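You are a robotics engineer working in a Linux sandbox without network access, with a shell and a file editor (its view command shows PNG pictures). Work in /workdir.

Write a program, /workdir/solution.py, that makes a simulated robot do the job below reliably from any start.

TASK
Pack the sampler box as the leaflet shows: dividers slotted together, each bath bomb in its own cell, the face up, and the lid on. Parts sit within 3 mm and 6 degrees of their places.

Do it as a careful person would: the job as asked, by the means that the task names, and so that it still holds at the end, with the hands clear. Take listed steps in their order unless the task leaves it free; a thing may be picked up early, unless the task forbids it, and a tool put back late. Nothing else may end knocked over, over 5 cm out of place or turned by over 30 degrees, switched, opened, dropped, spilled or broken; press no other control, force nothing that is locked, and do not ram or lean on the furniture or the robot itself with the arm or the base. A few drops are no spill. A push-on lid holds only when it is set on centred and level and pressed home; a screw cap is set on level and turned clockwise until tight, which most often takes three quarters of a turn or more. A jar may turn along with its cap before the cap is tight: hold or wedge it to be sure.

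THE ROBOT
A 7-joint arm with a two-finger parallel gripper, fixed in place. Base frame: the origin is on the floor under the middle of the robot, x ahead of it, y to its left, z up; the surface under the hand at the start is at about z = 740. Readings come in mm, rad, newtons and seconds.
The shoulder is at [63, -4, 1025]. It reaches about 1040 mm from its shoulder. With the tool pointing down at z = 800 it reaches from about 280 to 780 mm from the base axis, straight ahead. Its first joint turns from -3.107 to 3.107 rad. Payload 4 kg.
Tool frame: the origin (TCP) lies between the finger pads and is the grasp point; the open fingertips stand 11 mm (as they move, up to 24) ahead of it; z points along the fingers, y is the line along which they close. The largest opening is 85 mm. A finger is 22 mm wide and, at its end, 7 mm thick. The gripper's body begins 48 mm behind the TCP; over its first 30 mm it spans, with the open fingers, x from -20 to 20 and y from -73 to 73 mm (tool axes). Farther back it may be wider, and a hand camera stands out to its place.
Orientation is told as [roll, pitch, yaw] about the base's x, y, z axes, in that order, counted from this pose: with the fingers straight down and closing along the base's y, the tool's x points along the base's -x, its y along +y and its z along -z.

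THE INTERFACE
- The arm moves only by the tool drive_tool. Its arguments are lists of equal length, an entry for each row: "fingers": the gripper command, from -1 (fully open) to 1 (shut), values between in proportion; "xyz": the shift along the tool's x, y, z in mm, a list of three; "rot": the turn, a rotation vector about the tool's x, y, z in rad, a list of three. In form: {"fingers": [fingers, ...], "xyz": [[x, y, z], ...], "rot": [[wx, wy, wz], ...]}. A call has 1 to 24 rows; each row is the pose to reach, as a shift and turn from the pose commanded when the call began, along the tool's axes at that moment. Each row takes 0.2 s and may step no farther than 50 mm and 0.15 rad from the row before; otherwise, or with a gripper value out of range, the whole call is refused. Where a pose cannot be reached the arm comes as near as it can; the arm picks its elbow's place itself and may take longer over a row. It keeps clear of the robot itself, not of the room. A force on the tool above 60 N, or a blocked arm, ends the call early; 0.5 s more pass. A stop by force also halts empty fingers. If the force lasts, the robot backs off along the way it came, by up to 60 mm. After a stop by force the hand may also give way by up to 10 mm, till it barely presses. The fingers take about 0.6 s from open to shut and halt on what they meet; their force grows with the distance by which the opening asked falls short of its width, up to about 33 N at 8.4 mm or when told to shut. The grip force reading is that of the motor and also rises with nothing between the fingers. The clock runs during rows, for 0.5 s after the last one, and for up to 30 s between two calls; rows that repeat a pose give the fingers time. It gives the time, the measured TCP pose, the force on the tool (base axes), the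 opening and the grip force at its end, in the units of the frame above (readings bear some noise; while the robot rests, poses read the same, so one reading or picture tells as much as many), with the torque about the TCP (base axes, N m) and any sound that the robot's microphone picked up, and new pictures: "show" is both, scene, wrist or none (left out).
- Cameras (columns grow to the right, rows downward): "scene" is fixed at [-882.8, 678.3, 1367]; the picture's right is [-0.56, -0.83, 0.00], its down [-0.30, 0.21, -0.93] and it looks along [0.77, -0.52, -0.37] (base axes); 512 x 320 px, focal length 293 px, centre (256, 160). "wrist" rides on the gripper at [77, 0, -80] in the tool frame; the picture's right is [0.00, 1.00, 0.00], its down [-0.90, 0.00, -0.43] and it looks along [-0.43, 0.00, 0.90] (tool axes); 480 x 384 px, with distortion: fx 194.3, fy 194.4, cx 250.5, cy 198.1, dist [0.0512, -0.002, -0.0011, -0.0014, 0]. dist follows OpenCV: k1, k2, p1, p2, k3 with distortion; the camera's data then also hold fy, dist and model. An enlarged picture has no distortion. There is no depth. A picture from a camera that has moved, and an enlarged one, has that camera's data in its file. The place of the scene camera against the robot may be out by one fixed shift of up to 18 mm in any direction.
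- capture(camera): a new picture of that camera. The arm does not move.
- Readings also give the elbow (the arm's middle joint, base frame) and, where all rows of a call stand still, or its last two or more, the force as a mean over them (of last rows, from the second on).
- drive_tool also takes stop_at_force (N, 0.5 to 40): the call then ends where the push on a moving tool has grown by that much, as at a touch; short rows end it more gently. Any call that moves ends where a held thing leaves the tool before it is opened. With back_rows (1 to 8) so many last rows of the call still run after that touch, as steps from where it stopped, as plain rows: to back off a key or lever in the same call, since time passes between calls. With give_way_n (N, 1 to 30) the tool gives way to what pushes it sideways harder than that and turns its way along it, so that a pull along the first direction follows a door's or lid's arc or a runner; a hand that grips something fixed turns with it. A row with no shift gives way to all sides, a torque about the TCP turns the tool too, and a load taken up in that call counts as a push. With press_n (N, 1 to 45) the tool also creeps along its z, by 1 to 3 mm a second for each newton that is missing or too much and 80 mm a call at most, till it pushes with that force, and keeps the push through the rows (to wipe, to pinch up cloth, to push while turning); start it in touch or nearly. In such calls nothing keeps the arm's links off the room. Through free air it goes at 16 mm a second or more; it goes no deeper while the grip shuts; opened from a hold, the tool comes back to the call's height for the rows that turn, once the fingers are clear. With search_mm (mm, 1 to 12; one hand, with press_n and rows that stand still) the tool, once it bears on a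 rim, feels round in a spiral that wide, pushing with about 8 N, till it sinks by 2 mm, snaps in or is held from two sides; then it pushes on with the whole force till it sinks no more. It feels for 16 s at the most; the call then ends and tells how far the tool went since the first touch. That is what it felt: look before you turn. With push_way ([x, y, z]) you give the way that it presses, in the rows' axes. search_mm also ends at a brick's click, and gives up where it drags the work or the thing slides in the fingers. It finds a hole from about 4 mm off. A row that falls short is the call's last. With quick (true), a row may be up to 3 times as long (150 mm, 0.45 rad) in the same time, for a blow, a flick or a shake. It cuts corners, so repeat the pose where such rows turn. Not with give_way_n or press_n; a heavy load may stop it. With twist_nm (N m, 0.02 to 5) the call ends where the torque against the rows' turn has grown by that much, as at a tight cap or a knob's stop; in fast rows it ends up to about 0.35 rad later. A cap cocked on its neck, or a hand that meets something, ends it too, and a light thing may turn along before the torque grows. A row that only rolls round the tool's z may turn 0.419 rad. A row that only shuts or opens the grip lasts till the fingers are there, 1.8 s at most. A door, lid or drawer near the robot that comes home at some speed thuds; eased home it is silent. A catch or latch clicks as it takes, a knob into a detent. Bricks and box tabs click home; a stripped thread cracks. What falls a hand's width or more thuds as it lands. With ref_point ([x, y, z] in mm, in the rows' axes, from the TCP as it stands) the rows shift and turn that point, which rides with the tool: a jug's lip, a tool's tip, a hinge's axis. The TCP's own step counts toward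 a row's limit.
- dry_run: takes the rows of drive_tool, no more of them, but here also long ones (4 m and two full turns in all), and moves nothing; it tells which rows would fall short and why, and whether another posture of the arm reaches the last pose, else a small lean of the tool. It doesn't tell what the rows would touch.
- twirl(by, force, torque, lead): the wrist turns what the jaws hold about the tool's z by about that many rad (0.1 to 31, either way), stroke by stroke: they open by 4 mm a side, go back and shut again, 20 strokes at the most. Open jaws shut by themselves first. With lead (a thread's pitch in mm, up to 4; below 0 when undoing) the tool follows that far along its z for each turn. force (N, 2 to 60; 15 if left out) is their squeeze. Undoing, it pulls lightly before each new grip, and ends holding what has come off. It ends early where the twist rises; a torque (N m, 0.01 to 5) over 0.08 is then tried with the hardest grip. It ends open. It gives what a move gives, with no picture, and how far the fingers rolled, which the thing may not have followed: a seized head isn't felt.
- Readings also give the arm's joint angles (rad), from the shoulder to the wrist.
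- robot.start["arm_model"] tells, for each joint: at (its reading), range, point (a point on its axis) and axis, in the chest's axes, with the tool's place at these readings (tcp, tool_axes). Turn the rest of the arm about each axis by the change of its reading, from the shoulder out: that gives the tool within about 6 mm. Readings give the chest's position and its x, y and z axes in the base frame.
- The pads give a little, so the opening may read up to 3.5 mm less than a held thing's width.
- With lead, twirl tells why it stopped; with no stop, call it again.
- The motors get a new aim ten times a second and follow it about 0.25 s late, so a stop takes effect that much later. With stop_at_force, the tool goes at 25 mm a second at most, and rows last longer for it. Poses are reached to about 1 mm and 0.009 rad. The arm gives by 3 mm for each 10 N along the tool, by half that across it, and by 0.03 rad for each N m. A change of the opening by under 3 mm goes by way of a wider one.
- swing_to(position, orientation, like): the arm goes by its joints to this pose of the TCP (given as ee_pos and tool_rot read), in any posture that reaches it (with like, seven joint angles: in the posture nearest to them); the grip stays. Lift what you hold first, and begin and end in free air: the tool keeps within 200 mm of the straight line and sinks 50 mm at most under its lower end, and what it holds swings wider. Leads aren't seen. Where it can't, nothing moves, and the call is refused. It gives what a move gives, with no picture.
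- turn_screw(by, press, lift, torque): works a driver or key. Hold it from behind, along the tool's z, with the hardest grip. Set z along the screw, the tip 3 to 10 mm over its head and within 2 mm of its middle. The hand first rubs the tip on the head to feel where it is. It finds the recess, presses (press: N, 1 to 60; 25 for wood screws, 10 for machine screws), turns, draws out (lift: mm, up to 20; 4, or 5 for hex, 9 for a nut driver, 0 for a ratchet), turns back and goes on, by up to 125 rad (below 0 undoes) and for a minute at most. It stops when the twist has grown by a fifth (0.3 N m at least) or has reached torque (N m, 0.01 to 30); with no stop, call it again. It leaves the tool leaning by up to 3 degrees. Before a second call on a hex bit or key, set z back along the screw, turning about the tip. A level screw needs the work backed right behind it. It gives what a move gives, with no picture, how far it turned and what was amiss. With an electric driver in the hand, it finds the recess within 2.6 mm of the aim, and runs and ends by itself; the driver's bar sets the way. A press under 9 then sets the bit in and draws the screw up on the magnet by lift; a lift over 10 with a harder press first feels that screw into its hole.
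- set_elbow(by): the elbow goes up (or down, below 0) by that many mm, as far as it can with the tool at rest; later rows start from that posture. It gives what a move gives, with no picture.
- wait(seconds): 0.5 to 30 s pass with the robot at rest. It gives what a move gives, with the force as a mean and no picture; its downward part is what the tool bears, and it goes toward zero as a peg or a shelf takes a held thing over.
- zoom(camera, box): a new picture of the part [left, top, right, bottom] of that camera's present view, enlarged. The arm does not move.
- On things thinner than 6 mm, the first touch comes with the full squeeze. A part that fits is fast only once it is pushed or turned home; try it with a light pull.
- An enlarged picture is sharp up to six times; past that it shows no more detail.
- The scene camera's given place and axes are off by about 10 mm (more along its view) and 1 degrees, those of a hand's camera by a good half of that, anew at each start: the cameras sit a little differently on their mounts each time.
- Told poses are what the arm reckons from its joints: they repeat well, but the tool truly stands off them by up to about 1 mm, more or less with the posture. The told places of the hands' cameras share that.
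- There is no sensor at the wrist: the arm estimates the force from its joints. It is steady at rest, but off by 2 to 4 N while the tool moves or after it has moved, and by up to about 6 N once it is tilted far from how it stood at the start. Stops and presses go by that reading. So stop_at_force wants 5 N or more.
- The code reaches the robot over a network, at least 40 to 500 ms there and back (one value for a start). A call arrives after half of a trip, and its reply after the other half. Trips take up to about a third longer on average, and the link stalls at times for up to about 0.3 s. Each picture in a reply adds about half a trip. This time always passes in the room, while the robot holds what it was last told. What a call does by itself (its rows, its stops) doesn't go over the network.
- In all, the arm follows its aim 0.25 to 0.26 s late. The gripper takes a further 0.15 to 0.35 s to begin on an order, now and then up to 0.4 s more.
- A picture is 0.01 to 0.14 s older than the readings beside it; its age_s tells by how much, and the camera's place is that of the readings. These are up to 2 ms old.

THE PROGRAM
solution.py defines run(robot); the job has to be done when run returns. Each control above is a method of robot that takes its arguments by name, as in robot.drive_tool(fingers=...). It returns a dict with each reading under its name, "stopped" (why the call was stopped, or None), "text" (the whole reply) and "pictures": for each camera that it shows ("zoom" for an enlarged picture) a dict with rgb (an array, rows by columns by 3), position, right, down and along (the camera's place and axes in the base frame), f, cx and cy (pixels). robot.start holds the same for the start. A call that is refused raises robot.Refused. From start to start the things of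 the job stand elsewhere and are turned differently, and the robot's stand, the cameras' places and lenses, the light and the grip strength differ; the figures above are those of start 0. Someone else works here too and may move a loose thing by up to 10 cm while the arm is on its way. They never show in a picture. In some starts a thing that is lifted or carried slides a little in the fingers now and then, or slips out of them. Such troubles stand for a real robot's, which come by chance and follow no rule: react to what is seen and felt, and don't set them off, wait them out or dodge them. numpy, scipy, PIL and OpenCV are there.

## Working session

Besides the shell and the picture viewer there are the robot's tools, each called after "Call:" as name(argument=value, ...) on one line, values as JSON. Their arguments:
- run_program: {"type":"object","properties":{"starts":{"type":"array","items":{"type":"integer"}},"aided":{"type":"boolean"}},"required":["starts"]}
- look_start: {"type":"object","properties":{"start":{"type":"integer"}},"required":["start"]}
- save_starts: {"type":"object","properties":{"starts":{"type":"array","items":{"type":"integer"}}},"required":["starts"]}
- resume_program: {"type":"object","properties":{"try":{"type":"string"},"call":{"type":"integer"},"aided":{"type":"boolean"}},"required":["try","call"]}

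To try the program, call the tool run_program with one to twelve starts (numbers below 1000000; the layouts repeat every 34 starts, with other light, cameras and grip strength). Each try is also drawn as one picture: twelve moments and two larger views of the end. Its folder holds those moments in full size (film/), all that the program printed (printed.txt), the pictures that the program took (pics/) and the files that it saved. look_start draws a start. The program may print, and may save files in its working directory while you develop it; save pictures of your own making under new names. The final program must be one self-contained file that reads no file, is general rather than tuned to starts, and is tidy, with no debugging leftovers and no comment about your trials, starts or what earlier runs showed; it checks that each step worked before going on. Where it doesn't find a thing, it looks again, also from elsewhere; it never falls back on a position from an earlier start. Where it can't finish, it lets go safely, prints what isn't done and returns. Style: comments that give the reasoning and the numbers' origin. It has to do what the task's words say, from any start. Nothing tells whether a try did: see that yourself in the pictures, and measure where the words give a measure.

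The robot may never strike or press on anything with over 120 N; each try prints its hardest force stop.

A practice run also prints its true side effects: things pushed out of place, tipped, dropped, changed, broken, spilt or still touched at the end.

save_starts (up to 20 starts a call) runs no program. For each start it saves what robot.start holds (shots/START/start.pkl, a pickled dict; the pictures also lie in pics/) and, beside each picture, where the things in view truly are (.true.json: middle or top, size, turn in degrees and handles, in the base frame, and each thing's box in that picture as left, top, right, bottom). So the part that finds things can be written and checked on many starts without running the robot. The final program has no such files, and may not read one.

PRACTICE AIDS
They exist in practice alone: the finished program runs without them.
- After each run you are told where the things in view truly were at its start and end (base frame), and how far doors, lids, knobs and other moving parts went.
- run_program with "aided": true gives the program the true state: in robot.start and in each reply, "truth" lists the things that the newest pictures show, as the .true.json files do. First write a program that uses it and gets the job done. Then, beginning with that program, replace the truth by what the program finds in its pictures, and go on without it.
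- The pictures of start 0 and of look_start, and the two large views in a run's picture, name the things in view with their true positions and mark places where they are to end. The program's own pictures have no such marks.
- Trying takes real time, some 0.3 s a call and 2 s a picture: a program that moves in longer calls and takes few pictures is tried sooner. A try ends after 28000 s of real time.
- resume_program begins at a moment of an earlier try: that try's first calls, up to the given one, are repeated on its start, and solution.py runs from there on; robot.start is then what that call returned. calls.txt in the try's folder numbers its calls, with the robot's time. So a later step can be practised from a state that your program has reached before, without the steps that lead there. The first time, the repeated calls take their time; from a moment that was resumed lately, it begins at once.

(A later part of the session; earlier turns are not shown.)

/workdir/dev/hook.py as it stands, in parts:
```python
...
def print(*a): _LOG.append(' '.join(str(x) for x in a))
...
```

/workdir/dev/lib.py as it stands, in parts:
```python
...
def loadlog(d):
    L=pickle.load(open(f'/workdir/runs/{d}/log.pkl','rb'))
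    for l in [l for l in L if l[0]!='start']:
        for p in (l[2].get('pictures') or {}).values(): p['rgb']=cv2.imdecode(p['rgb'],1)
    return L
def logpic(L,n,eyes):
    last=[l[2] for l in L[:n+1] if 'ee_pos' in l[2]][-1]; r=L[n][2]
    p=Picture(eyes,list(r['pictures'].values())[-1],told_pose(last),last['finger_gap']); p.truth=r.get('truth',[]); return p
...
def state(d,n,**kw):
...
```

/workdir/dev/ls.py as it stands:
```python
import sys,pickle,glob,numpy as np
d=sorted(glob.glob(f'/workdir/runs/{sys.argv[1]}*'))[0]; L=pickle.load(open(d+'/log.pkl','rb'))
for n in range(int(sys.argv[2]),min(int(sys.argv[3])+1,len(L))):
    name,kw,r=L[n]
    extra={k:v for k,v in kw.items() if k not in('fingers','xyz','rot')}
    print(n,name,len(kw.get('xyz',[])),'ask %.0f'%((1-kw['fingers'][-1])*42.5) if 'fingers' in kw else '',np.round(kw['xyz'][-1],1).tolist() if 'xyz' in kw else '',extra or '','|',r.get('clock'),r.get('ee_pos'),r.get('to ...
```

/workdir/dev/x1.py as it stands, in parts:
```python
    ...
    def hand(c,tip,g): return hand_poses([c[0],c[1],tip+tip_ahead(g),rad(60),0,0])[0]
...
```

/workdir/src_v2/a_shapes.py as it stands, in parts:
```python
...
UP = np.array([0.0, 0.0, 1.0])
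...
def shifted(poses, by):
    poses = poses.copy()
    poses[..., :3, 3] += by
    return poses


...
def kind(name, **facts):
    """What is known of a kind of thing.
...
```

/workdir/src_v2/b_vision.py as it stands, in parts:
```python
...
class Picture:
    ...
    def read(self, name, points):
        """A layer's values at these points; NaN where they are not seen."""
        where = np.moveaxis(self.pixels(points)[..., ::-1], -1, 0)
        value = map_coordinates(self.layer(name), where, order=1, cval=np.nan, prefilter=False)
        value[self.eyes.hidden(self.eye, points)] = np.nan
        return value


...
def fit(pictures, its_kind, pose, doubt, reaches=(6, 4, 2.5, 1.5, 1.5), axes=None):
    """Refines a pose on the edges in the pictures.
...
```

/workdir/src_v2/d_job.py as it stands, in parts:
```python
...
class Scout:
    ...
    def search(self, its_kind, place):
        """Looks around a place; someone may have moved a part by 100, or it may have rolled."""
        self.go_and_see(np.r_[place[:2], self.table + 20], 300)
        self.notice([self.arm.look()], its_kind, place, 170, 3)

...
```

```bash
cd /workdir; grep -n -B8 -A3 "lid: it slipped" runs/035_start10/log.txt | cut -c1-200 | grep -v "locate fit\|  off "; python3 dev/ls.py 035_start10 339 347; echo; grep -n -B6 -A8 "does not go in" runs/035_start10/log.txt | cut -c1-200; python3 dev/ls.py 035_start10 38 52
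```

```text
245-  [337] contents True
246-    [339] examine fit lid (852.1 185.4 742.3|45.2 t0.0) moved [-0.5  1.  -1.3] share 0.94 err [ 0.1 -1.6 -1.2] yaw -45.0 tilt 0
247-    [341] pick fit lid (851.9 185.7 742.7|45.2 t0.1) moved [0.1 0.3 0.4] share 0.94 err [-0.2 -1.3 -0.8] yaw -45.0 tilt 0
248-      [344] stopped in row 5: the held thing left the tool; the commande  [843.0, 185.3, 815.6] [-0.4, 0.4, -0.8] 0.0
249:lid: it slipped out of the fingers
250-    [348] measure_box fit box (644.1 358.2 739.3|70.4 t0.0) moved [ 0.4 -0.2 -0.3] share 1.00 err [ 0.1 -0.8 -0.7] yaw 70.0 tilt 0
339 zoom 0   {'camera': 'wrist', 'box': [24, 0, 480, 365]} | None None None F None T None gap None None 
340 drive_tool 5 ask 62 [34.5, -8.8, 67.6]  | 630.7 [832.3, 185.3, 825.6] [-0.002, 0.373, 3.142] F [0.0, 2.1, -0.9] T [-0.3, -0.17, -0.16] gap 62.4 0.1 
341 zoom 0   {'camera': 'wrist', 'box': [24, 19, 480, 384]} | None None None F None T None gap None None 
342 drive_tool 9 ask 62 [-1.6, -0.3, 35.8] {'stop_at_force': 8} | 633.5 [843.8, 184.7, 790.4] [0.002, 0.365, -3.142] F [-0.2, 0.9, -0.7] T [-0.07, -0.16, -0.04] gap 62.4 0.1 
343 drive_tool 4 ask 0 [0.0, 0.0, 0.0]  | 635.4 [843.6, 184.9, 790.6] [0.002, 0.365, 3.141] F [-0.1, 0.6, -0.8] T [0.0, -0.08, -0.09] gap 40.4 28.3 
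344 drive_tool 5 ask 0 [8.9, 0.0, -23.4]  | 637.8 [843.0, 185.3, 815.6] [0.002, 0.365, 3.141] F [-0.4, 0.4, -0.8] T [0.01, -0.21, -0.04] gap 0.0 23.7 stopped in row 5: the held thing left th
345 drive_tool 7 ask 0 [6.7, 0.4, -149.8]  | 640.0 [795.7, 185.4, 958.5] [0.0, 0.355, -3.141] F [0.0, 0.9, -1.2] T [-0.25, -0.13, 0.1] gap 0.0 23.4 
346 capture 0   {'camera': 'wrist'} | None None None F None T None gap None None 
347 drive_tool 10 ask 0 [-234.0, -172.6, -5.5]  | 643.2 [573.9, 357.6, 883.1] [-0.005, 0.171, 3.138] F [-0.4, 0.9, -0.3] T [-0.17, -0.15, 0.01] gap 0.0 23.3 

11-    [33] examine fit teal divider (696.6 29.0 743.4|135.2 t0.0) moved [ 0.3  0.4 -0.1] share 1.00 err [-0.4 -1.  -0.6] yaw -45.0 tilt 0
12-    [35] pick fit teal divider (696.4 29.1 743.3|135.2 t0.0) moved [ 0.2  0.1 -0.2] share 1.00 err [-0.6 -0.9 -0.7] yaw -45.0 tilt 0
13-  [38] picked  teal divider (696 30 818 h-45 p0 r0) gap 2.8 q3 0.18
14-    [40] measure_held fit teal divider (649.2 356.7 805.4|-109.8 t0.2) moved [ 1.9  0.5 -0.1] share 0.70 err [ 0.2 -1.3  5.4] yaw 70.0 tilt 0
15-    [40] measure_box fit box (650.0 359.3 739.5|69.9 t0.0) moved [-0.   0.3 -0.1] share 1.00 err [-1.  -0.7 -0.5] yaw 70.0 tilt 0
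16-      [42] stopped in row 17: the force on the tool changed by as much   [623.8, 371.3, 787.6] [-0.9, 1.2, 0.8] 2.8
17:teal divider: it does not go in
18-    [49] measure_held fit teal divider (650.4 359.7 805.0|-110.3 t0.2) moved [-0.2 -0.1 -0.2] share 0.87 err [ 0.4 -2.3  0. ] yaw 69.0 tilt 0
19-    [49] measure_box fit box (649.6 359.6 739.6|69.5 t0.0) moved [0.1 0.5 0. ] share 1.00 err [-0.4 -1.4 -0.4] yaw 70.0 tilt 0
20-  [51] let go (2 29 48 h-1 p1 r0) part (0.3 28.5 4.7|179.7 t0.3) gap 2.8
21-  pressed -0.4
22-    [58] measure_box fit box (649.1 360.0 739.3|69.0 t0.0) moved [ 0.2  0.5 -0.2] share 1.00 err [-0.9 -1.  -0.7] yaw 69.0 tilt 0
23-    [58] locate fit teal divider (622.1 370.5 743.8|69.2 t0.0) moved [0.1 0.7 0.2] share 0.81 err [-0.9 -0.5 -0.2] yaw 69.0 tilt 0
24-  off teal divider [0 0] [0.1 0.7 0.2] yaw 0.1 E0.22 err [-0.3 -0.9 -0.4] yaw 69.0 tilt 0
25-[58] t=129 PACKED teal divider
38 drive_tool 6 ask 0 [0.2, -0.1, -36.0]  | 83.5 [696.5, 29.8, 817.7] [-0.002, 0.005, 2.358] F [-0.9, 1.1, -0.7] T [-0.1, -0.18, -0.12] gap 2.8 24.1 
39 drive_tool 19 ask 0 [-265.0, -200.7, -26.5]  | 88.0 [649.5, 358.4, 843.2] [-0.007, 0.006, -1.921] F [0.2, 0.8, -0.7] T [-0.22, -0.12, 0.06] gap 2.8 23.7 
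40 capture 0   {'camera': 'wrist'} | None None None F None T None gap None None 
41 drive_tool 5 ask 0 [2.7, -28.4, 16.1]  | 90.0 [624.0, 370.3, 827.7] [-0.007, 0.006, -1.921] F [0.2, 0.5, 0.4] T [-0.04, -0.02, -0.09] gap 2.8 23.8 
42 drive_tool 18 ask 0 [0.1, -0.2, 49.3] {'stop_at_force': 8} | 94.1 [623.8, 371.3, 787.6] [0.002, 0.005, -1.93] F [-0.9, 1.2, 0.8] T [-0.26, -0.16, 0.09] gap 2.8 24.3 stopped in row 17: the force on the tool
43 drive_tool 5 ask 0 [-0.3, 0.1, -39.8]  | 95.8 [623.3, 371.0, 826.6] [-0.007, -0.003, -1.93] F [-0.7, 1.3, -0.2] T [-0.15, -0.18, 0.01] gap 2.8 23.6 
44 drive_tool 10 ask 0 [-39.8, 70.2, -22.1]  | 98.5 [675.6, 308.5, 849.1] [-0.005, 0.01, -2.712] F [-0.8, 0.9, 0.3] T [-0.12, -0.03, -0.18] gap 2.8 24.7 
45 drive_tool 18 ask 0 [-0.4, -0.5, 33.7] {'stop_at_force': 20.0} | 102.8 [675.8, 310.0, 828.5] [0.002, 0.009, -2.71] F [-4.3, -2.1, 17.6] T [-0.05, -0.06, 0.11] gap 2.8 24.0 
46 drive_tool 4 ask 0 [-0.7, 0.6, -19.9]  | 104.3 [674.0, 308.5, 834.9] [-0.005, 0.003, -2.711] F [-0.9, 1.0, 0.5] T [-0.09, -0.21, -0.05] gap 2.8 24.0 
47 drive_tool 5 ask 0 [1.4, -0.1, -13.5]  | 106.0 [675.4, 308.9, 848.5] [-0.005, 0.003, -2.711] F [0.0, 0.7, 0.4] T [-0.07, -0.1, -0.13] gap 2.8 23.5 
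48 drive_tool 10 ask 0 [-1.1, -57.9, 0.3]  | 108.7 [650.7, 361.3, 848.1] [-0.003, 0.003, -1.932] F [-0.7, 0.1, -0.2] T [0.07, -0.22, 0.07] gap 2.8 24.0 
49 capture 0   {'camera': 'wrist'} | None None None F None T None gap None None 
50 drive_tool 5 ask 0 [-0.6, -28.9, 15.5]  | 110.8 [623.5, 370.9, 833.1] [-0.003, 0.003, -1.932] F [-0.8, 0.3, -0.5] T [-0.05, -0.19, 0.11] gap 2.8 23.5 
51 drive_tool 18 ask 0 [-0.1, -0.0, 49.4] {'stop_at_force': 8} | 115.2 [623.2, 371.2, 787.4] [-0.004, 0.011, -1.941] F [-1.9, 0.4, 4.8] T [-0.2, -0.09, 0.02] gap 2.8 23.8 
52 drive_tool 4 ask 14 [0.0, 0.0, 0.0]  | 117.5 [623.0, 371.0, 787.4] [-0.004, 0.011, -1.941] F [-0.8, 0.9, 0.3] T [-0.11, -0.08, -0.02] gap 14.0 0.1 
```

```bash
cd /workdir; grep -v "stopped in\|belt fit\|measure_box\|locate fit" runs/035_start4/log.txt | cut -c1-170 | sed -n '32,125p'
```

```text
  [78] let go (28 6 43 h-90 p15 r0) part (28.6 -0.2 3.8|90.0 t0.2) gap 2.7
  pressed -0.2
  off gold divider [0 0] [ 0.2 -1.4  0.6] yaw -0.5 E0.49 err [ 0.5  0.2 -0.3] yaw -32.0 tilt 0
[85] t=190 PACKED gold divider
    [87] examine fit gold divider (765.7 104.5 743.8|138.2 t0.0) moved [ 0.4 -0.1  0.1] share 0.92 err [-0.3  1.5 -0.2] yaw -42.0 tilt 0
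    [89] pick fit gold divider (765.6 104.5 743.8|138.3 t0.0) moved [ 0.1  0.1 -0. ] share 0.93 err [-0.4  1.5 -0.2] yaw -42.0 tilt 0
  [92] picked  gold divider (764 106 819 h-41 p5 r-0) gap 2.7 q3 0.23
    [94] measure_held fit gold divider (650.7 352.3 804.8|149.0 t0.1) moved [-0.8 -0.5 -0.3] share 1.00 err [-0.2  0.3 -0.2] yaw -31.0 tilt 0
  [96] let go (-29 3 43 h-90 p5 r0) part (-28.2 -0.4 3.7|90.2 t0.1) gap 2.7
  pressed -0.5
  off gold divider [0 0] [ 0.  -0.1  0.3] yaw -0.1 E0.04 err [ 0.2  0.8 -0.3] yaw -31.0 tilt 0
[103] t=227 PACKED gold divider
    [105] examine fit pink bath bomb (499.5 257.2 740.7|-0.0 t0.0) moved [ 0.6 -2.9 -1. ] share 0.92 err [-0.5  1.2  0.7] yaw -44.0 tilt 0
    [108] pick fit pink bath bomb (499.6 257.2 739.4|58.8 t0.0) moved [ 0.1 -0.1 -1.4] share 0.90 err [-0.4  1.2 -0.6] yaw -44.0 tilt 0
  [111] picked  pink bath bomb (502 258 798 h29 p-5 r0) gap 35.1 q3 -0.10
    [113] measure_held fit pink bath bomb (584.9 357.8 806.9|43.9 t0.1) moved [-0.   0.7 -0.1] share 0.94 err [-0.1  0.8 -0.1] yaw -59.0 tilt 1
  [115] let go (-55 55 51 h-45 p-5 r0) part (-56.4 57.5 7.0|-15.0 t0.1) gap 35.1
  off pink bath bomb [-1  1] [ 0.4  0.8 -0. ] yaw 0.0 E0.31 err [ 0.4  0.6 -0.3] yaw -60.0 tilt 0
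[122] t=258 PACKED pink bath bomb
    [124] examine fit blue bath bomb (460.2 324.9 739.4|0.0 t0.0) moved [ 0.3 -1.2 -2.3] share 1.00 err [ 0.2  0.9 -0.6] yaw -141.0 tilt 0
    [127] pick fit blue bath bomb (460.2 324.9 739.2|58.6 t0.0) moved [-0.  -0.  -0.2] share 1.00 err [ 0.2  0.9 -0.8] yaw -141.0 tilt 0
  [130] picked  blue bath bomb (460 324 798 h44 p-0 r-0) gap 36.0 q3 -0.16
    [132] measure_held fit blue bath bomb (613.8 406.8 807.2|-16.4 t0.1) moved [-1.2  1.4  0.2] share 1.00 err [-0.2  0.8 -0.8] yaw 144.0 tilt 2
  [134] let go (-1 56 51 h-90 p-0 r-0) part (0.3 57.3 7.9|-75.0 t0.1) gap 36.0
  off blue bath bomb [0 1] [-0.5  0.6  0. ] yaw 0.0 E0.28 err [ 1.   0.9 -0.3] yaw 144.0 tilt 0
[141] t=291 PACKED blue bath bomb
    [143] examine fit green bath bomb (410.7 406.4 741.2|-0.0 t0.0) moved [-1.2 -3.7 -0.5] share 0.97 err [-0.3  1.4 -2.8] yaw 107.0 tilt 0
    [146] pick fit green bath bomb (410.6 406.2 742.8|58.6 t0.0) moved [-0.2  0.1  1.6] share 1.00 err [-0.4  1.2 -1.2] yaw 107.0 tilt 0
  [149] picked  green bath bomb (410 403 801 h43 p5 r5) gap 33.9 q3 -0.24
    [151] measure_held fit green bath bomb (643.2 455.8 811.8|13.9 t0.1) moved [-2.2  1.  -0.1] share 0.97 err [-0.8  0.8 -2.2] yaw 60.0 tilt 9
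  [154] let go (54 55 58 h-45 p5 r5) part (56.6 57.1 11.8|-29.8 t0.0) gap 33.9
  box moved [3. 2.] 0.3
  off green bath bomb [1 1] [4.1 3.5 0.1] yaw 0.0 E1.78 err [ 1.  -3.9 -0.3] yaw 73.0 tilt 0
  [166] nudged (52 57 83 h-45 p5 r5) gap 20.7
  off green bath bomb [1 1] [0.3 1.2 0. ] yaw 0.0 E0.39 err [ 1.   0.3 -0.3] yaw 74.0 tilt 0
[170] t=344 PACKED green bath bomb
    [172] examine fit purple bath bomb (183.4 548.7 739.2|-0.0 t0.0) moved [-3.5  3.6 -2.5] share 1.00 err [-0.6  0.7 -0.8] yaw 26.0 tilt 0
    [175] pick fit purple bath bomb (183.5 548.6 739.5|58.9 t0.0) moved [-0.  -0.1  0.4] share 0.97 err [-0.5  0.6 -0.5] yaw 26.0 tilt 0
  [178] picked  purple bath bomb (184 548 798 h74 p0 r0) gap 35.7 q3 -0.27
    [180] measure_held fit purple bath bomb (634.1 334.6 809.8|44.3 t0.2) moved [ 0.5  0.7 -0.1] share 0.91 err [ 0.   1.6 -0.2] yaw 12.0 tilt 0
  [182] let go (-58 -1 51 h-0 p0 r1) part (-56.8 0.0 8.3|-15.0 t0.3) gap 35.7
  off purple bath bomb [-1  0] [-0.6  0.5  0. ] yaw 0.0 E0.25 err [ 0.6  0.7 -0.3] yaw 12.0 tilt 0
[189] t=380 PACKED purple bath bomb
    [191] examine fit purple bath bomb (430.6 532.0 740.9|0.0 t0.0) moved [ 3.7  4.9 -0.9] share 1.00 err [-0.4  1.  -3.1] yaw 120.0 tilt 0
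    [194] pick fit purple bath bomb (430.6 532.0 740.8|58.7 t0.0) moved [ 0.  0. -0.] share 0.00 err [-16.4 -75.   -3.2] yaw 121.0 tilt 0
purple bath bomb: it does not lie as it was seen
    [201] examine fit purple bath bomb (447.0 608.5 741.1|-0.0 t0.0) moved [-4.6  1.5 -0.6] share 1.00 err [ 0.   1.5 -2.9] yaw 121.0 tilt 0
    [205] find_roll fit purple bath bomb (446.9 608.3 744.0|58.7 t0.0) moved [-0.3 -0.   2.9] share 0.96 err [-0.1  1.3 -0. ] yaw 121.0 tilt 0
    [205] find_roll fit purple bath bomb (447.2 608.3 744.0|58.7 t0.0) moved [-0.1 -0.2  2.9] share 0.86 err [0.2 1.3 0. ] yaw 121.0 tilt 0
    [205] find_roll fit purple bath bomb (447.6 608.2 743.2|58.7 t0.0) moved [ 0.1 -0.7  2.1] share 0.70 err [ 0.6  1.2 -0.8] yaw 121.0 tilt 0
    [208] pick fit purple bath bomb (446.7 608.4 742.8|58.7 t0.0) moved [-0.   0.2 -1.2] share 1.00 err [-0.3  1.4 -1.2] yaw 121.0 tilt 0
  [211] picked  purple bath bomb (442 604 799 h44 p15 r-0) gap 36.3 q3 -0.17
    [213] measure_held fit purple bath bomb (691.5 428.5 809.2|73.8 t0.3) moved [0.3 0.3 0.1] share 0.83 err [ 0.5  0.4 -0.8] yaw 135.0 tilt 2
  [215] let go (49 -0 52 h0 p15 r-0) part (56.3 -0.3 9.7|15.0 t0.4) gap 36.3
  off purple bath bomb [1 0] [-0.9  0.2  0. ] yaw 0.0 E0.32 err [ 0.8  1.3 -0.3] yaw 135.0 tilt 0
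[222] t=440 PACKED purple bath bomb
    [224] examine fit face bath bomb (487.4 571.8 740.4|-0.0 t0.0) moved [ 0.5 -0.3 -1.3] share 1.00 err [ 0.4  0.8 -4.1] yaw -161.0 tilt 0
    [226] pick fit face bath bomb (487.3 571.4 743.5|-43.0 t0.0) moved [ 0.2 -0.3  3.1] share 0.90 err [ 0.3  0.4 -1. ] yaw -161.0 tilt 0
  [229] picked  face bath bomb (488 571 786 h107 p0 r-0) gap 42.0 q3 -0.31
    [232] measure_held fit face bath bomb (662.6 382.8 803.3|117.8 t0.3) moved [ 2.8 -1.7 -0.1] share 0.71 err [ 0.6  1.9 -0.2] yaw 0.0 tilt 0
  [234] let go (-3 -2 56 h-152 p0 r-0) part (-0.0 -0.2 28.7|58.7 t0.2) gap 42.0
  off face bath bomb [0 0] [-0.7 -1.2 -0.2] yaw 1.2 E0.46 err [-1.2  1.1 -0.8] yaw 0.0 tilt 0
[239] t=476 PACKED face bath bomb
    [241] examine fit pink bath bomb (577.8 164.1 740.2|0.0 t0.0) moved [-2.1  3.  -1.5] share 1.00 err [-0.2  1.1  0.2] yaw 129.0 tilt 0
    [244] pick fit pink bath bomb (577.8 164.1 739.9|58.8 t0.0) moved [-0.  -0.  -0.3] share 1.00 err [-0.2  1.1 -0.1] yaw 129.0 tilt 0
  [247] picked  pink bath bomb (571 164 798 h-1 p15 r-0) gap 35.1 q3 -0.06
    [249] measure_held fit pink bath bomb (742.1 399.7 810.0|73.6 t0.3) moved [ 0.9 -0.6  0.1] share 0.82 err [1.1 0.7 0. ] yaw 144.0 tilt 0
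  [251] let go (51 -51 59 h-45 p15 r0) part (57.0 -56.0 15.8|15.0 t0.0) gap 35.1
  off pink bath bomb [ 1 -1] [-0.5  1.6  0. ] yaw 0.0 E0.57 err [ 1.6  0.8 -0.3] yaw 144.0 tilt 0
[258] t=509 PACKED pink bath bomb
    [261] examine fit blue bath bomb (376.1 310.6 739.4|0.0 t0.0) moved [ 3.2 -3.5 -2.3] share 1.00 err [ 0.1  0.6 -0.6] yaw -86.0 tilt 0
    [265] pick fit blue bath bomb (376.0 310.7 739.6|59.0 t0.0) moved [-0.   0.1  0.2] share 1.00 err [ 0.   0.7 -0.4] yaw -86.0 tilt 0
  [268] picked  blue bath bomb (376 307 797 h44 p5 r5) gap 35.7 q3 -0.30
    [270] measure_held fit blue bath bomb (711.2 351.4 808.6|-15.9 t0.2) moved [-1.2  1.2 -0.1] share 1.00 err [-0.9  0.4 -0.4] yaw -161.0 tilt 1
  [272] let go (-3 -56 53 h-90 p5 r5) part (-0.1 -57.2 9.5|-74.9 t0.2) gap 35.7
  box moved [-1.8 -0.5] -0.6
  off blue bath bomb [ 0 -1] [ 2.2  0.  -0. ] yaw 0.0 E0.72 err [-0.6 -0.9 -0.3] yaw -162.0 tilt 0
  [285] nudged (-4 -53 83 h-90 p5 r5) gap 21.3
  off blue bath bomb [ 0 -1] [ 0.2 -0.2 -0. ] yaw 0.0 E0.09 err [ 0.4  1.6 -0.3] yaw -161.0 tilt 0
[289] t=564 PACKED blue bath bomb
    [291] examine fit green bath bomb (517.8 725.2 739.6|-0.0 t0.0) moved [ 3.9  0.1 -2.1] share 1.00 err [-0.2  1.2 -0.4] yaw -154.0 tilt 0
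    [294] pick fit green bath bomb (517.8 725.2 739.2|58.4 t0.0) moved [-0.  -0.  -0.4] share 1.00 err [-0.2  1.2 -0.8] yaw -154.0 tilt 0
  [297] picked  green bath bomb (511 716 796 h88 p20 r-15) gap 36.3 q3 -0.19
    [299] measure_held fit green bath bomb (678.6 301.0 815.3|-16.7 t0.1) moved [-1.1  0.1 -0.5] share 0.93 err [-0.4  1.  -1.7] yaw 131.0 tilt 0
  [301] let go (-58 -47 57 h-45 p20 r-15) part (-56.8 -56.6 15.0|-75.1 t0.1) gap 36.3
  off green bath bomb [-1 -1] [2.  2.2 0. ] yaw 0.0 E0.98 err [ 0.9 -2.2 -0.3] yaw 132.0 tilt 0
  [313] nudged (-57 -58 84 h-45 p-0 r0) gap 21.3
  off green bath bomb [-1 -1] [2.4 1.8 0. ] yaw 0.0 E1.00 err [ 0.1 -1.9 -0.3] yaw 132.0 tilt 0
  [323] nudged (-58 -58 84 h-45 p-0 r0) gap 21.3
  off green bath bomb [-1 -1] [1.6 1.5 0. ] yaw 0.0 E0.73 err [-0.1 -0.9 -0.3] yaw 134.0 tilt 0
  [332] nudged (-57 -57 84 h-45 p0 r0) gap 21.3
  off green bath bomb [-1 -1] [1.7 1.4 0. ] yaw 0.0 E0.74 err [ 0.1 -0.8 -0.3] yaw 134.0 tilt 0
  [341] nudged (-57 -56 84 h-45 p-0 r-0) gap 21.3
  off green bath bomb [-1 -1] [1.9 1.5 0. ] yaw 0.0 E0.80 err [ 0.2 -0.7 -0.3] yaw 134.0 tilt 0
```

```bash
cd /workdir; grep -B7 -A16 "it slipped" runs/035_start15/log.txt | cut -c1-190; echo; grep -h "belt fit" runs/035*/log.txt runs/029*/log.txt| awk '{print $4, $NF}' | sort -n | tail -22 | tr '\n' ';'; echo; grep -h "belt fit" runs/035*/log.txt | wc -l;  grep "measure_held" runs/035*/log.txt | awk '{for(i=1;i<=NF;i++) if($i=="share" && $(i+1)<0.85) print}' | cut -c6-190
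```

```text
    [190] belt fit 0.38 [ 0.73 -0.53 -0.44] err [-0.7 -1.3  0.1] yaw 0.0 tilt 0
  off purple bath bomb [-1  0] [-0.7 -0.9  0.1] yaw 0.0 E0.38 err [-0.8 -0.2  0.1] yaw 0.0 tilt 0
[190] t=394 PACKED purple bath bomb
    [192] examine fit purple bath bomb (391.6 528.2 741.6|-0.0 t0.0) moved [-2.5 -4.7 -0.5] share 1.00 err [-0.4 -0.8 -2.4] yaw -109.0 tilt 0
    [193] belt fit 0.32 [ 0.34 -0.69 -0.64] err [-0.4 -0.8 -2.4] yaw -109.0 tilt 0
    [195] pick fit purple bath bomb (391.4 528.2 743.3|45.0 t0.0) moved [-0.2  0.1  1.8] share 0.93 err [-0.6 -0.8 -0.7] yaw -109.0 tilt 0
      [198] stopped in row 3: the held thing left the tool; the commande  [391.0, 528.1, 802.6] [0.6, 1.1, 0.4] 27.0
purple bath bomb: it slipped out of the fingers
    [202] examine fit purple bath bomb (392.2 530.8 741.7|-0.0 t0.0) moved [-4.8 -0.3 -0.3] share 1.00 err [-0.8 -0.2 -2.3] yaw -108.0 tilt 0
    [203] belt fit 0.39 [-0.93 -0.16 -0.34] err [-0.8 -0.2 -2.3] yaw -108.0 tilt 0
    [206] find_roll fit purple bath bomb (392.3 530.8 743.2|45.0 t0.0) moved [ 0.1 -0.   1.5] share 1.00 err [-0.7 -0.2 -0.8] yaw -108.0 tilt 0
    [206] find_roll fit purple bath bomb (391.3 530.7 744.2|45.0 t0.0) moved [-0.7  0.6  2.5] share 0.59 err [-1.7 -0.3  0.2] yaw -108.0 tilt 0
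    [206] find_roll fit purple bath bomb (391.4 531.0 744.8|45.0 t0.0) moved [-0.4  0.7  3.1] share 0.60 err [-1.6  0.   0.8] yaw -108.0 tilt 0
    [209] pick fit purple bath bomb (392.1 530.7 743.4|45.0 t0.0) moved [-0.2  0.1  0.2] share 0.93 err [-0.9 -0.3 -0.6] yaw -108.0 tilt 0
  [212] picked  purple bath bomb (392 531 802 h60 p-0 r0) gap 35.3 q3 -0.33
    [214] measure_held fit purple bath bomb (586.0 303.6 806.6|29.8 t0.2) moved [-0.8  0.   0.1] share 1.00 err [-1.  -1.4 -1.4] yaw -122.0 tilt 1
    [214] measure_box fit box (547.0 265.3 740.0|45.0 t0.0) moved [ 0.1  0.4 -0.1] share 1.00 err [-1.  -0.7 -0. ] yaw 45.0 tilt 0
  [216] let go (57 -0 50 h0 p-0 r0) part (56.1 0.4 7.0|-14.9 t0.3) gap 35.3
    [221] measure_box fit box (547.1 265.0 739.9|45.1 t0.0) moved [-0.1 -0.2 -0.2] share 1.00 err [-0.9 -1.  -0.1] yaw 45.0 tilt 0
    [222] locate fit purple bath bomb (587.3 305.7 744.1|45.1 t0.0) moved [0.6 0.3 0.1] share 0.95 err [-0.7 -1.3  0.1] yaw -122.0 tilt 0
    [223] belt fit 0.29 [0.19 0.89 0.41] err [-0.7 -1.3  0.1] yaw -122.0 tilt 0
  off purple bath bomb [1 0] [0.6 0.3 0.1] yaw 0.0 E0.21 err [-0.9 -1.9  0.1] yaw -122.0 tilt 0
[223] t=456 PACKED purple bath bomb
    [225] examine fit face bath bomb (493.8 620.4 739.1|-0.0 t0.0) moved [ 0.7  0.5 -3. ] share 1.00 err [-0.2 -1.6 -1.4] yaw 22.0 tilt 0

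0.48 0;0.49 0;0.49 0;0.49 0;0.49 0;0.51 0;0.51 0;0.51 2;0.52 0;0.53 0;0.53 0;0.54 0;0.54 7;0.55 0;0.56 0;0.56 0;0.57 0;0.57 0;0.58 0;0.59 0;0.59 0;1.19 67;
163
035_start10/log.txt:    [40] measure_held fit teal divider (649.2 356.7 805.4|-109.8 t0.2) moved [ 1.9  0.5 -0.1] share 0.70 err [ 0.2 -1.3  5.4] yaw 70.0 tilt 0
035_start10/log.txt:    [228] measure_held fit face bath bomb (642.5 357.7 805.7|129.5 t0.1) moved [-0.2  0.5  0.3] share 0.78 err [ 0.5 -1.3 -1.8] yaw 12.0 tilt 0
035_start10/log.txt:    [245] measure_held fit pink bath bomb (717.4 392.8 807.3|25.3 t0.3) moved [ 1.1 -0.3  0. ] share 0.83 err [ 0.4 -0.3 -0.7] yaw 7.0 tilt 1
035_start11/log.txt:    [40] measure_held fit teal divider (574.7 413.3 805.9|-122.5 t0.6) moved [ 0.4  0.3 -0.1] share 0.78 err [-0.4 -0.8 -0.1] yaw 57.0 tilt 1
035_start11/log.txt:    [201] measure_held fit face bath bomb (574.0 413.1 803.0|118.2 t0.1) moved [ 0.1  1.8 -0.8] share 0.67 err [-2.  -1.  -1.5] yaw -1.0 tilt 0
035_start11/log.txt:    [246] measure_held fit blue bath bomb (624.4 385.3 808.8|-30.8 t0.3) moved [ 0.1 -0.1  0.1] share 0.82 err [ 0.3  0.3 -0.2] yaw 175.0 tilt 0
035_start12/log.txt:    [40] measure_held fit teal divider (539.0 402.1 806.3|-105.9 t0.5) moved [ 1.1 -0.3 -0.1] share 0.77 err [ 0.   0.  -0.7] yaw 74.0 tilt 0
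035_start12/log.txt:    [59] measure_held fit teal divider (540.4 401.3 803.4|-105.1 t0.2) moved [ 1.4 -0.3 -0.1] share 0.83 err [-0.6 -0.6 -0.6] yaw 75.0 tilt 0
035_start12/log.txt:    [212] measure_held fit face bath bomb (542.1 402.9 807.3|135.5 t0.3) moved [0.3 0.5 0.5] share 0.83 err [-0.9 -0.1 -0.2] yaw 23.0 tilt 1
035_start13/log.txt:    [41] measure_held fit teal divider (616.2 279.2 807.4|134.9 t0.4) moved [0.1 1.1 0.1] share 0.80 err [-0.7  0.1 -0.6] yaw -45.0 tilt 0
035_start13/log.txt:    [172] measure_held fit face bath bomb (618.2 279.2 804.8|-169.4 t0.0) moved [ 1.8 -0.6  0.2] share 0.78 err [-1.8  1.2 -0.7] yaw 72.0 tilt 1
035_start14/log.txt:    [113] measure_held fit pink bath bomb (532.4 259.0 806.6|38.9 t0.1) moved [ 0.6 -1.2 -0. ] share 0.84 err [ 0.5 -1.   0.6] yaw 12.0 tilt 0
035_start14/log.txt:    [239] measure_held fit face bath bomb (535.5 338.0 804.4|-171.3 t0.2) moved [-0.6  0.2 -0.2] share 0.69 err [-0.5  0.1 -0.1] yaw 71.0 tilt 0
035_start15/log.txt:    [39] measure_held fit teal divider (548.5 263.4 805.6|-135.0 t0.2) moved [ 1.1  0.4 -0.1] share 0.80 err [-0.5 -1.7 -0.4] yaw 45.0 tilt 0
035_start4/log.txt:    [213] measure_held fit purple bath bomb (691.5 428.5 809.2|73.8 t0.3) moved [0.3 0.3 0.1] share 0.83 err [ 0.5  0.4 -0.8] yaw 135.0 tilt 2
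035_start4/log.txt:    [232] measure_held fit face bath bomb (662.6 382.8 803.3|117.8 t0.3) moved [ 2.8 -1.7 -0.1] share 0.71 err [ 0.6  1.9 -0.2] yaw 0.0 tilt 0
035_start4/log.txt:    [249] measure_held fit pink bath bomb (742.1 399.7 810.0|73.6 t0.3) moved [ 0.9 -0.6  0.1] share 0.82 err [1.1 0.7 0. ] yaw 144.0 tilt 0
035_start9/log.txt:    [40] measure_held fit teal divider (478.5 305.2 805.5|-135.5 t0.5) moved [-0.3 -0.2  0. ] share 0.68 err [-1.4  1.1 -1.5] yaw 45.0 tilt 1
035_start9/log.txt:    [58] measure_held fit teal divider (479.5 305.3 805.7|-135.4 t0.6) moved [-0.5 -0.3  0. ] share 0.65 err [-0.3  1.3 -1.3] yaw 45.0 tilt 1
035_start9/log.txt:    [114] measure_held fit green bath bomb (476.6 381.1 813.0|150.2 t0.1) moved [-0.9 -0.3  0.1] share 0.76 err [ 0.6  0.1 -1. ] yaw -28.0 tilt 1
035_start9/log.txt:    [213] measure_held fit face bath bomb (482.0 305.7 802.6|103.9 t0.2) moved [-1.7 -0.4 -0.3] share 0.66 err [ 0.  -0.3 -0.9] yaw -15.0 tilt 1
035_start9/log.txt:    [350] measure_held fit pink bath bomb (562.3 303.8 808.6|-15.3 t0.3) moved [ 0.3 -0.6 -0. ] share 0.79 err [ 0.2  0.8 -1.4] yaw 154.0 tilt 1
```

```bash
cd /workdir; python3 dev/ls.py 035_start4 306 342 | grep -v zoom | cut -c1-175; grep -v "stopped in\|belt fit\|measure_box\|locate fit" runs/035_start4/log.txt | cut -c1-170 | sed -n '126,135p'
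```

```text
309 drive_tool 6 ask 21 [53.9, 76.9, 68.1]  | 606.4 [677.5, 302.8, 824.4] [0.003, -0.003, -2.918] F [-0.8, 1.3, -0.7] T [-0.07, -0.17, -0.14] gap 21.3 0.1 
310 drive_tool 18 ask 21 [0.9, -0.8, 31.0] {'stop_at_force': 6} | 610.9 [679.3, 303.9, 799.7] [0.005, 0.0, -2.918] F [-1.1, 0.6, -0.1] T [0.01, -0.26, -0.09] gap 21.3 0.4 stop
311 drive_tool 2 ask 21 [-0.0, -0.0, 0.5]  | 612.0 [679.2, 303.9, 799.6] [0.005, 0.0, -2.918] F [-1.3, 0.5, 0.5] T [-0.03, -0.31, -0.08] gap 21.3 0.1 
312 drive_tool 5 ask 21 [-0.9, 3.3, 0.0]  | 613.8 [679.2, 301.1, 798.9] [0.005, 0.0, -2.918] F [-1.1, 0.8, 0.6] T [-0.06, -0.05, -0.11] gap 21.3 0.1 
313 drive_tool 4 ask 21 [0.0, 0.1, -25.0]  | 615.3 [679.6, 300.2, 823.6] [-0.002, -0.002, -2.918] F [-0.4, 0.1, -1.5] T [0.17, -0.06, -0.13] gap 21.3 0.1 
314 drive_tool 6 ask 21 [-70.2, -78.3, -58.5]  | 617.6 [593.3, 360.8, 882.5] [0.002, 0.176, -2.881] F [-2.4, -1.1, -1.1] T [0.12, -0.5, -0.06] gap 21.3 0.0 
318 drive_tool 6 ask 21 [56.8, 76.7, 69.3]  | 622.4 [679.3, 304.5, 823.7] [-0.002, -0.004, -2.911] F [0.5, 0.6, 0.9] T [-0.1, 0.03, -0.12] gap 21.3 0.0 
319 drive_tool 17 ask 21 [-0.5, 0.3, 30.3] {'stop_at_force': 6} | 626.5 [679.9, 303.6, 799.5] [0.005, 0.004, -2.92] F [-1.0, 0.8, 1.7] T [-0.29, -0.26, -0.19] gap 21.3 0.2 sto
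320 drive_tool 2 ask 21 [-0.0, -0.0, 0.5]  | 627.7 [680.0, 303.6, 799.6] [0.004, 0.004, -2.92] F [-1.0, 0.4, 1.2] T [-0.21, -0.32, -0.13] gap 21.3 0.8 
321 drive_tool 5 ask 21 [-1.5, 2.6, 0.0]  | 629.4 [678.7, 301.8, 799.2] [0.004, 0.004, -2.92] F [-0.8, 0.9, 0.7] T [-0.18, -0.26, -0.1] gap 21.3 0.3 
322 drive_tool 3 ask 21 [0.2, 1.2, 0.0]  | 630.8 [679.0, 300.3, 799.3] [-0.003, -0.003, -2.909] F [-2.0, 0.6, 2.5] T [-0.06, -0.36, -0.18] gap 21.3 0.5 
323 drive_tool 4 ask 21 [-0.1, -0.1, -25.0]  | 632.3 [679.3, 299.8, 823.9] [-0.002, -0.004, -2.911] F [-0.5, 0.2, 0.7] T [-0.07, -0.02, -0.07] gap 21.3 0.1 
324 drive_tool 6 ask 21 [-69.1, -79.4, -58.1]  | 634.6 [594.1, 361.5, 881.3] [-0.002, 0.175, -2.881] F [-1.1, -0.1, -1.2] T [0.06, -0.32, -0.21] gap 21.3 0.0 
328 drive_tool 6 ask 21 [55.6, 78.2, 67.5]  | 639.2 [678.6, 302.4, 825.1] [0.0, 0.0, -2.913] F [-1.3, -1.0, -0.7] T [0.3, -0.24, -0.11] gap 21.3 0.0 
329 drive_tool 18 ask 21 [0.0, -0.9, 31.7] {'stop_at_force': 6} | 643.6 [679.3, 303.3, 799.9] [0.002, 0.0, -2.921] F [-2.1, -0.3, 0.6] T [0.0, -0.37, -0.05] gap 21.3 0.1 stopp
330 drive_tool 2 ask 21 [-0.0, -0.0, 0.5]  | 644.7 [679.2, 303.4, 799.7] [0.0, 0.002, -2.921] F [-2.1, -0.3, 1.3] T [-0.01, -0.38, -0.02] gap 21.3 0.1 
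331 drive_tool 4 ask 21 [-0.8, 2.6, -0.0]  | 646.3 [678.9, 300.8, 799.3] [0.002, 0.002, -2.921] F [-1.1, -0.1, 2.0] T [0.06, -0.31, -0.05] gap 21.3 0.1 
332 drive_tool 4 ask 21 [0.0, 0.0, -25.0]  | 647.9 [679.0, 301.2, 824.0] [0.0, 0.002, -2.921] F [0.5, 0.9, -0.1] T [-0.08, -0.04, -0.12] gap 21.3 0.0 
333 drive_tool 6 ask 21 [-69.8, -77.2, -58.6]  | 650.0 [593.2, 360.6, 882.3] [0.0, 0.177, -2.873] F [0.1, 0.6, -1.0] T [0.02, -0.11, -0.18] gap 21.3 0.1 
337 drive_tool 6 ask 21 [56.1, 77.8, 68.9]  | 654.7 [679.1, 303.1, 824.1] [0.002, -0.002, -2.92] F [-0.1, 0.1, -1.6] T [0.12, -0.19, -0.06] gap 21.3 0.0 
338 drive_tool 17 ask 21 [-0.1, -0.4, 30.7] {'stop_at_force': 6} | 658.9 [679.5, 303.2, 799.4] [0.002, -0.002, -2.911] F [0.2, -0.9, 0.5] T [0.01, -0.06, -0.08] gap 21.3 0.3 s
339 drive_tool 2 ask 21 [0.0, -0.0, 0.5]  | 660.0 [679.4, 303.2, 799.3] [0.002, 0.0, -2.911] F [0.2, -0.7, 1.6] T [-0.02, -0.02, -0.06] gap 21.3 0.5 
340 drive_tool 4 ask 21 [-0.8, 2.3, 0.0]  | 661.6 [679.1, 300.9, 799.4] [0.002, -0.002, -2.911] F [0.1, -1.1, 0.7] T [0.12, -0.09, -0.13] gap 21.3 0.0 
341 drive_tool 4 ask 21 [-0.0, 0.0, -25.0]  | 663.1 [678.8, 301.1, 824.2] [0.002, 0.0, -2.911] F [-0.2, 1.3, -1.1] T [-0.1, -0.11, -0.12] gap 21.3 0.1 
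342 drive_tool 6 ask 21 [-68.7, -77.9, -58.4]  | 665.3 [594.8, 361.5, 882.1] [-0.003, 0.174, -2.887] F [-0.4, -0.4, -0.6] T [0.05, -0.17, -0.18] gap 21.3 0.0 
green bath bomb: it lies off its place
    [348] examine fit green bath bomb (678.7 303.8 744.2|-0.0 t0.0) moved [-0.2 -2.9  2.5] share 1.00 err [-0.3  1.8  0.2] yaw 134.0 tilt 0
    [351] find_roll fit green bath bomb (678.7 303.7 744.0|57.9 t0.0) moved [-0.1 -0.  -0.2] share 0.79 err [-0.3  1.7  0. ] yaw 134.0 tilt 0
    [351] find_roll fit green bath bomb (678.1 302.9 743.1|57.9 t0.0) moved [-1.   0.1 -1.1] share 0.62 err [-0.9  0.9 -0.9] yaw 134.0 tilt 0
    [351] find_roll fit green bath bomb (678.0 303.0 743.7|57.9 t0.0) moved [-1.   0.2 -0.5] share 0.60 err [-1.   1.  -0.3] yaw 134.0 tilt 0
  off green bath bomb [-1 -1] [1.8 1.5 0. ] yaw 0.0 E0.78 err [-0.1 -0.8 -0.3] yaw 134.0 tilt 0
  [360] nudged (-57 -57 84 h-45 p0 r-0) gap 21.3
  off green bath bomb [-1 -1] [2.  1.4 0. ] yaw 0.0 E0.82 err [ 0.2 -1.  -0.3] yaw 133.0 tilt 0
  [371] nudged (-60 -57 78 h-60 p-1 r-0) gap 21.3
  off green bath bomb [-1 -1] [-0.9  0.8 -0. ] yaw 0.0 E0.40 err [ 1.2  0.8 -0.3] yaw 134.0 tilt 0
```

```bash
cd /workdir; cat dev/lib.py
```

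```text
import sys,pickle,glob,os,time
src=''.join(open(f).read() for f in sorted(glob.glob('/workdir/src/[a-e]_*.py')))
exec(compile(src,'/tmp/joined.py','exec')); open('/tmp/joined.py','w').write(src)
def told_hand(last):
    T=frame(last['ee_pos']); T[:3,:3]=Rotation.from_euler('xyz',last['tool_rot']).as_matrix()*[-1,1,-1]; return T
_s=pickle.load(open('/workdir/shots/5/start.pkl','rb')); SEAT=inv(told_hand(_s))@camera_pose(_s['pictures']['wrist'])
def oldpic(eyes,d,n,gap=85):
    v=pickle.load(open(f'/workdir/runs/{d}/{n}.pkl','rb')); p=Picture(eyes,v['pic'],camera_pose(v['pic'])@inv(SEAT),gap); p.truth=v['last'].get('truth',[]); return p
def draw(p,things=(),scale=2,mask=True,edges=True,pts=None):
    im=p.data['rgb'][:,:,::-1].copy()
    if mask: im[p.fingers()]=(im[p.fingers()]*.7+[60,0,0]).astype(np.uint8)
    im=cv2.resize(im,None,fx=scale,fy=scale,interpolation=cv2.INTER_CUBIC)
    def dot(P,c):
        for q in (p.pixels(P)+.5)*scale-.5: cv2.circle(im,tuple(int(round(v*16)) for v in q),16,c,-1,cv2.LINE_AA,4)
    for k,pose in things:
        for e in k.edges: dot(apply(pose,e[1]),(0,0,255))
        if k.hull is not None: dot(outline(p,apply(pose,k.hull))[0],(0,0,255))
        if k is LEAFLET:
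            for T,h,r in k.solids: dot(apply(pose@T,grid([-1,-.5,0,.5,1],[-1,1],[-1,1])*h),(255,0,0))
    if pts is not None: dot(pts,(0,255,0))
    return im
def sheet(ims,cols,name='m'):
    h=max(i.shape[0] for i in ims); w=max(i.shape[1] for i in ims)
    ims=[cv2.copyMakeBorder(i,0,h-i.shape[0],0,w-i.shape[1],0) for i in ims]
    while len(ims)%cols: ims.append(np.zeros_like(ims[0]))
    cv2.imwrite(f'/workdir/pics/{name}.png',np.vstack([np.hstack(ims[i:i+cols]) for i in range(0,len(ims),cols)]))
def show(pose): return '(%.1f %.1f %.1f | %.1f tilt %.1f)'%(*pose[:3,3],np.degrees(yaw_of(pose)),np.degrees(tilt_of(pose)))
def loadlog(d):
    L=pickle.load(open(f'/workdir/runs/{d}/log.pkl','rb'))
    for l in [l for l in L if l[0]!='start']:
        for p in (l[2].get('pictures') or {}).values(): p['rgb']=cv2.imdecode(p['rgb'],1)
    return L
def logpic(L,n,eyes):
    last=[l[2] for l in L[:n+1] if 'ee_pos' in l[2]][-1]; r=L[n][2]
    p=Picture(eyes,list(r['pictures'].values())[-1],told_pose(last),last['finger_gap']); p.truth=r.get('truth',[]); return p
import io
def state(d,n,**kw):
    class R: pass
    K=[BOX,EMPTY_BOX,LEAFLET,TEAL,GOLD,FACE,LID,*ROUND.values(),*sum(STEPS,[])]
    class U(pickle.Unpickler):
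        def persistent_load(s,i): return None if i<0 else K[i]
        def find_class(s,m,n): return globals()[n] if n in ('Packer','Arm','Eyes','Thing','Picture') else super().find_class(m,n)
    S=pickle.load(open(f'/workdir/runs/{d}/states.pkl','rb')); k=max(i for i in S if i<=n)
    return U(io.BytesIO(S[k])).load()
```

```bash
cd /workdir; cat > /tmp/t1.py <<'E'
exec(open('/workdir/dev/lib.py').read())
import re
for d in sorted(glob.glob('runs/035_start*')+glob.glob('runs/029_start*')):
    d=d[5:]; L=loadlog(d)
    for l in open(f'runs/{d}/log.txt'):
        m=re.search(r'\[(\d+)\] measure_held fit (teal|gold|face|lid).*err \[(.*?)\]',l)
        if not m: continue
        n=int(m[1]); p=state(d,n); pic=logpic(L,n,p.eyes); h=p.held; hand=pic.hand
        out=[]
        for sink in (0,3,6,9):
            q,sh=fit([pic],h.kind,shifted(hand@h.pose,-sink*UP),h.kind.play,axes=hand[:3,:3])
            out.append((sh,q[2,3]-(hand@h.pose)[2,3]))
        b=int(np.argmax([o[0] for o in out]))
        if b and abs(out[b][1]-out[0][1])>.7 or abs(float(m[3].split()[2]))>2: print(d,n,m[2],'errz',m[3].split()[2],' '.join('%.2f/%.1f'%o for o in out))
E
python3 /tmp/t1.py
```

```text
029_start0 41 teal errz -0.2 0.70/0.0 0.70/-3.0 0.78/-6.0 0.84/-9.1
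029_start0 59 teal errz 0.2 0.80/-0.1 0.87/-3.1 0.84/-6.1 0.91/-9.2
029_start1 51 teal errz 3. 0.87/-0.2 0.91/-3.2 0.92/-6.2 0.96/-9.1
029_start1 73 teal errz -0.1 0.96/-0.2 1.00/-3.2 1.00/-6.2 1.00/-9.2
029_start1 135 gold errz 2.7 1.00/-0.4 1.00/-3.3 1.00/-6.2 1.00/-9.0
029_start24 39 teal errz -0.5 0.87/-0.2 0.91/-3.3 0.94/-6.4 0.97/-9.4
029_start24 58 teal errz 0.1 0.94/-0.4 0.97/-3.4 1.00/-6.4 1.00/-9.3
029_start4 40 teal errz -0.6 0.74/-0.0 0.81/-3.1 0.88/-6.1 0.88/-9.1
035_start10 40 teal errz 5.4 0.70/-0.1 0.80/-3.1 0.84/-6.1 0.84/-9.2
035_start10 49 teal errz 0. 0.87/-0.2 0.84/-3.2 0.88/-6.2 0.94/-9.2
035_start10 67 teal errz -1. 0.94/-0.3 0.94/-3.3 1.00/-6.3 0.97/-9.2
035_start11 40 teal errz -0.1 0.78/-0.1 0.83/-3.1 0.84/-6.2 0.92/-9.2
035_start11 58 teal errz -0.8 0.91/-0.1 0.96/-3.2 1.00/-6.3 1.00/-9.3
035_start12 40 teal errz -0.7 0.77/-0.1 0.84/-3.1 0.88/-6.1 0.88/-9.2
035_start12 59 teal errz -0.6 0.83/-0.1 0.87/-3.2 0.91/-6.2 0.91/-9.3
035_start13 41 teal errz -0.6 0.80/0.1 0.83/-2.9 0.88/-6.0 0.81/-9.2
035_start13 59 teal errz -0.5 0.90/-0.0 0.90/-3.1 0.91/-6.1 0.97/-9.0
035_start13 95 gold errz 2.9 1.00/-0.3 1.00/-3.2 1.00/-6.1 1.00/-9.0
035_start13 172 face errz -0.7 0.78/0.2 0.82/-1.4 0.79/-2.2 0.52/-6.2
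035_start14 57 teal errz 0. 0.87/-0.1 0.90/-3.1 0.90/-6.1 0.91/-9.0
035_start15 39 teal errz -0.4 0.80/-0.1 0.90/-3.1 0.94/-6.1 0.97/-9.2
035_start4 40 teal errz -1. 0.87/-0.1 0.88/-3.2 0.91/-6.2 0.94/-9.2
035_start4 58 teal errz -1.1 0.97/-0.2 0.97/-3.1 0.94/-6.0 0.97/-8.9
035_start4 232 face errz -0.2 0.71/-0.1 0.82/-1.7 0.79/-3.1 0.72/-4.8
035_start9 40 teal errz -1.5 0.68/0.0 0.69/-3.0 0.69/-6.0 0.76/-9.0
035_start9 58 teal errz -1.3 0.65/0.0 0.68/-2.9 0.74/-5.9 0.84/-8.9
035_start9 94 gold errz -0.7 0.97/-0.2 1.00/-3.3 1.00/-6.3 0.97/-9.2
035_start9 213 face errz -0.9 0.66/-0.3 0.69/-1.6 0.69/-2.7 0.41/-10.0
```

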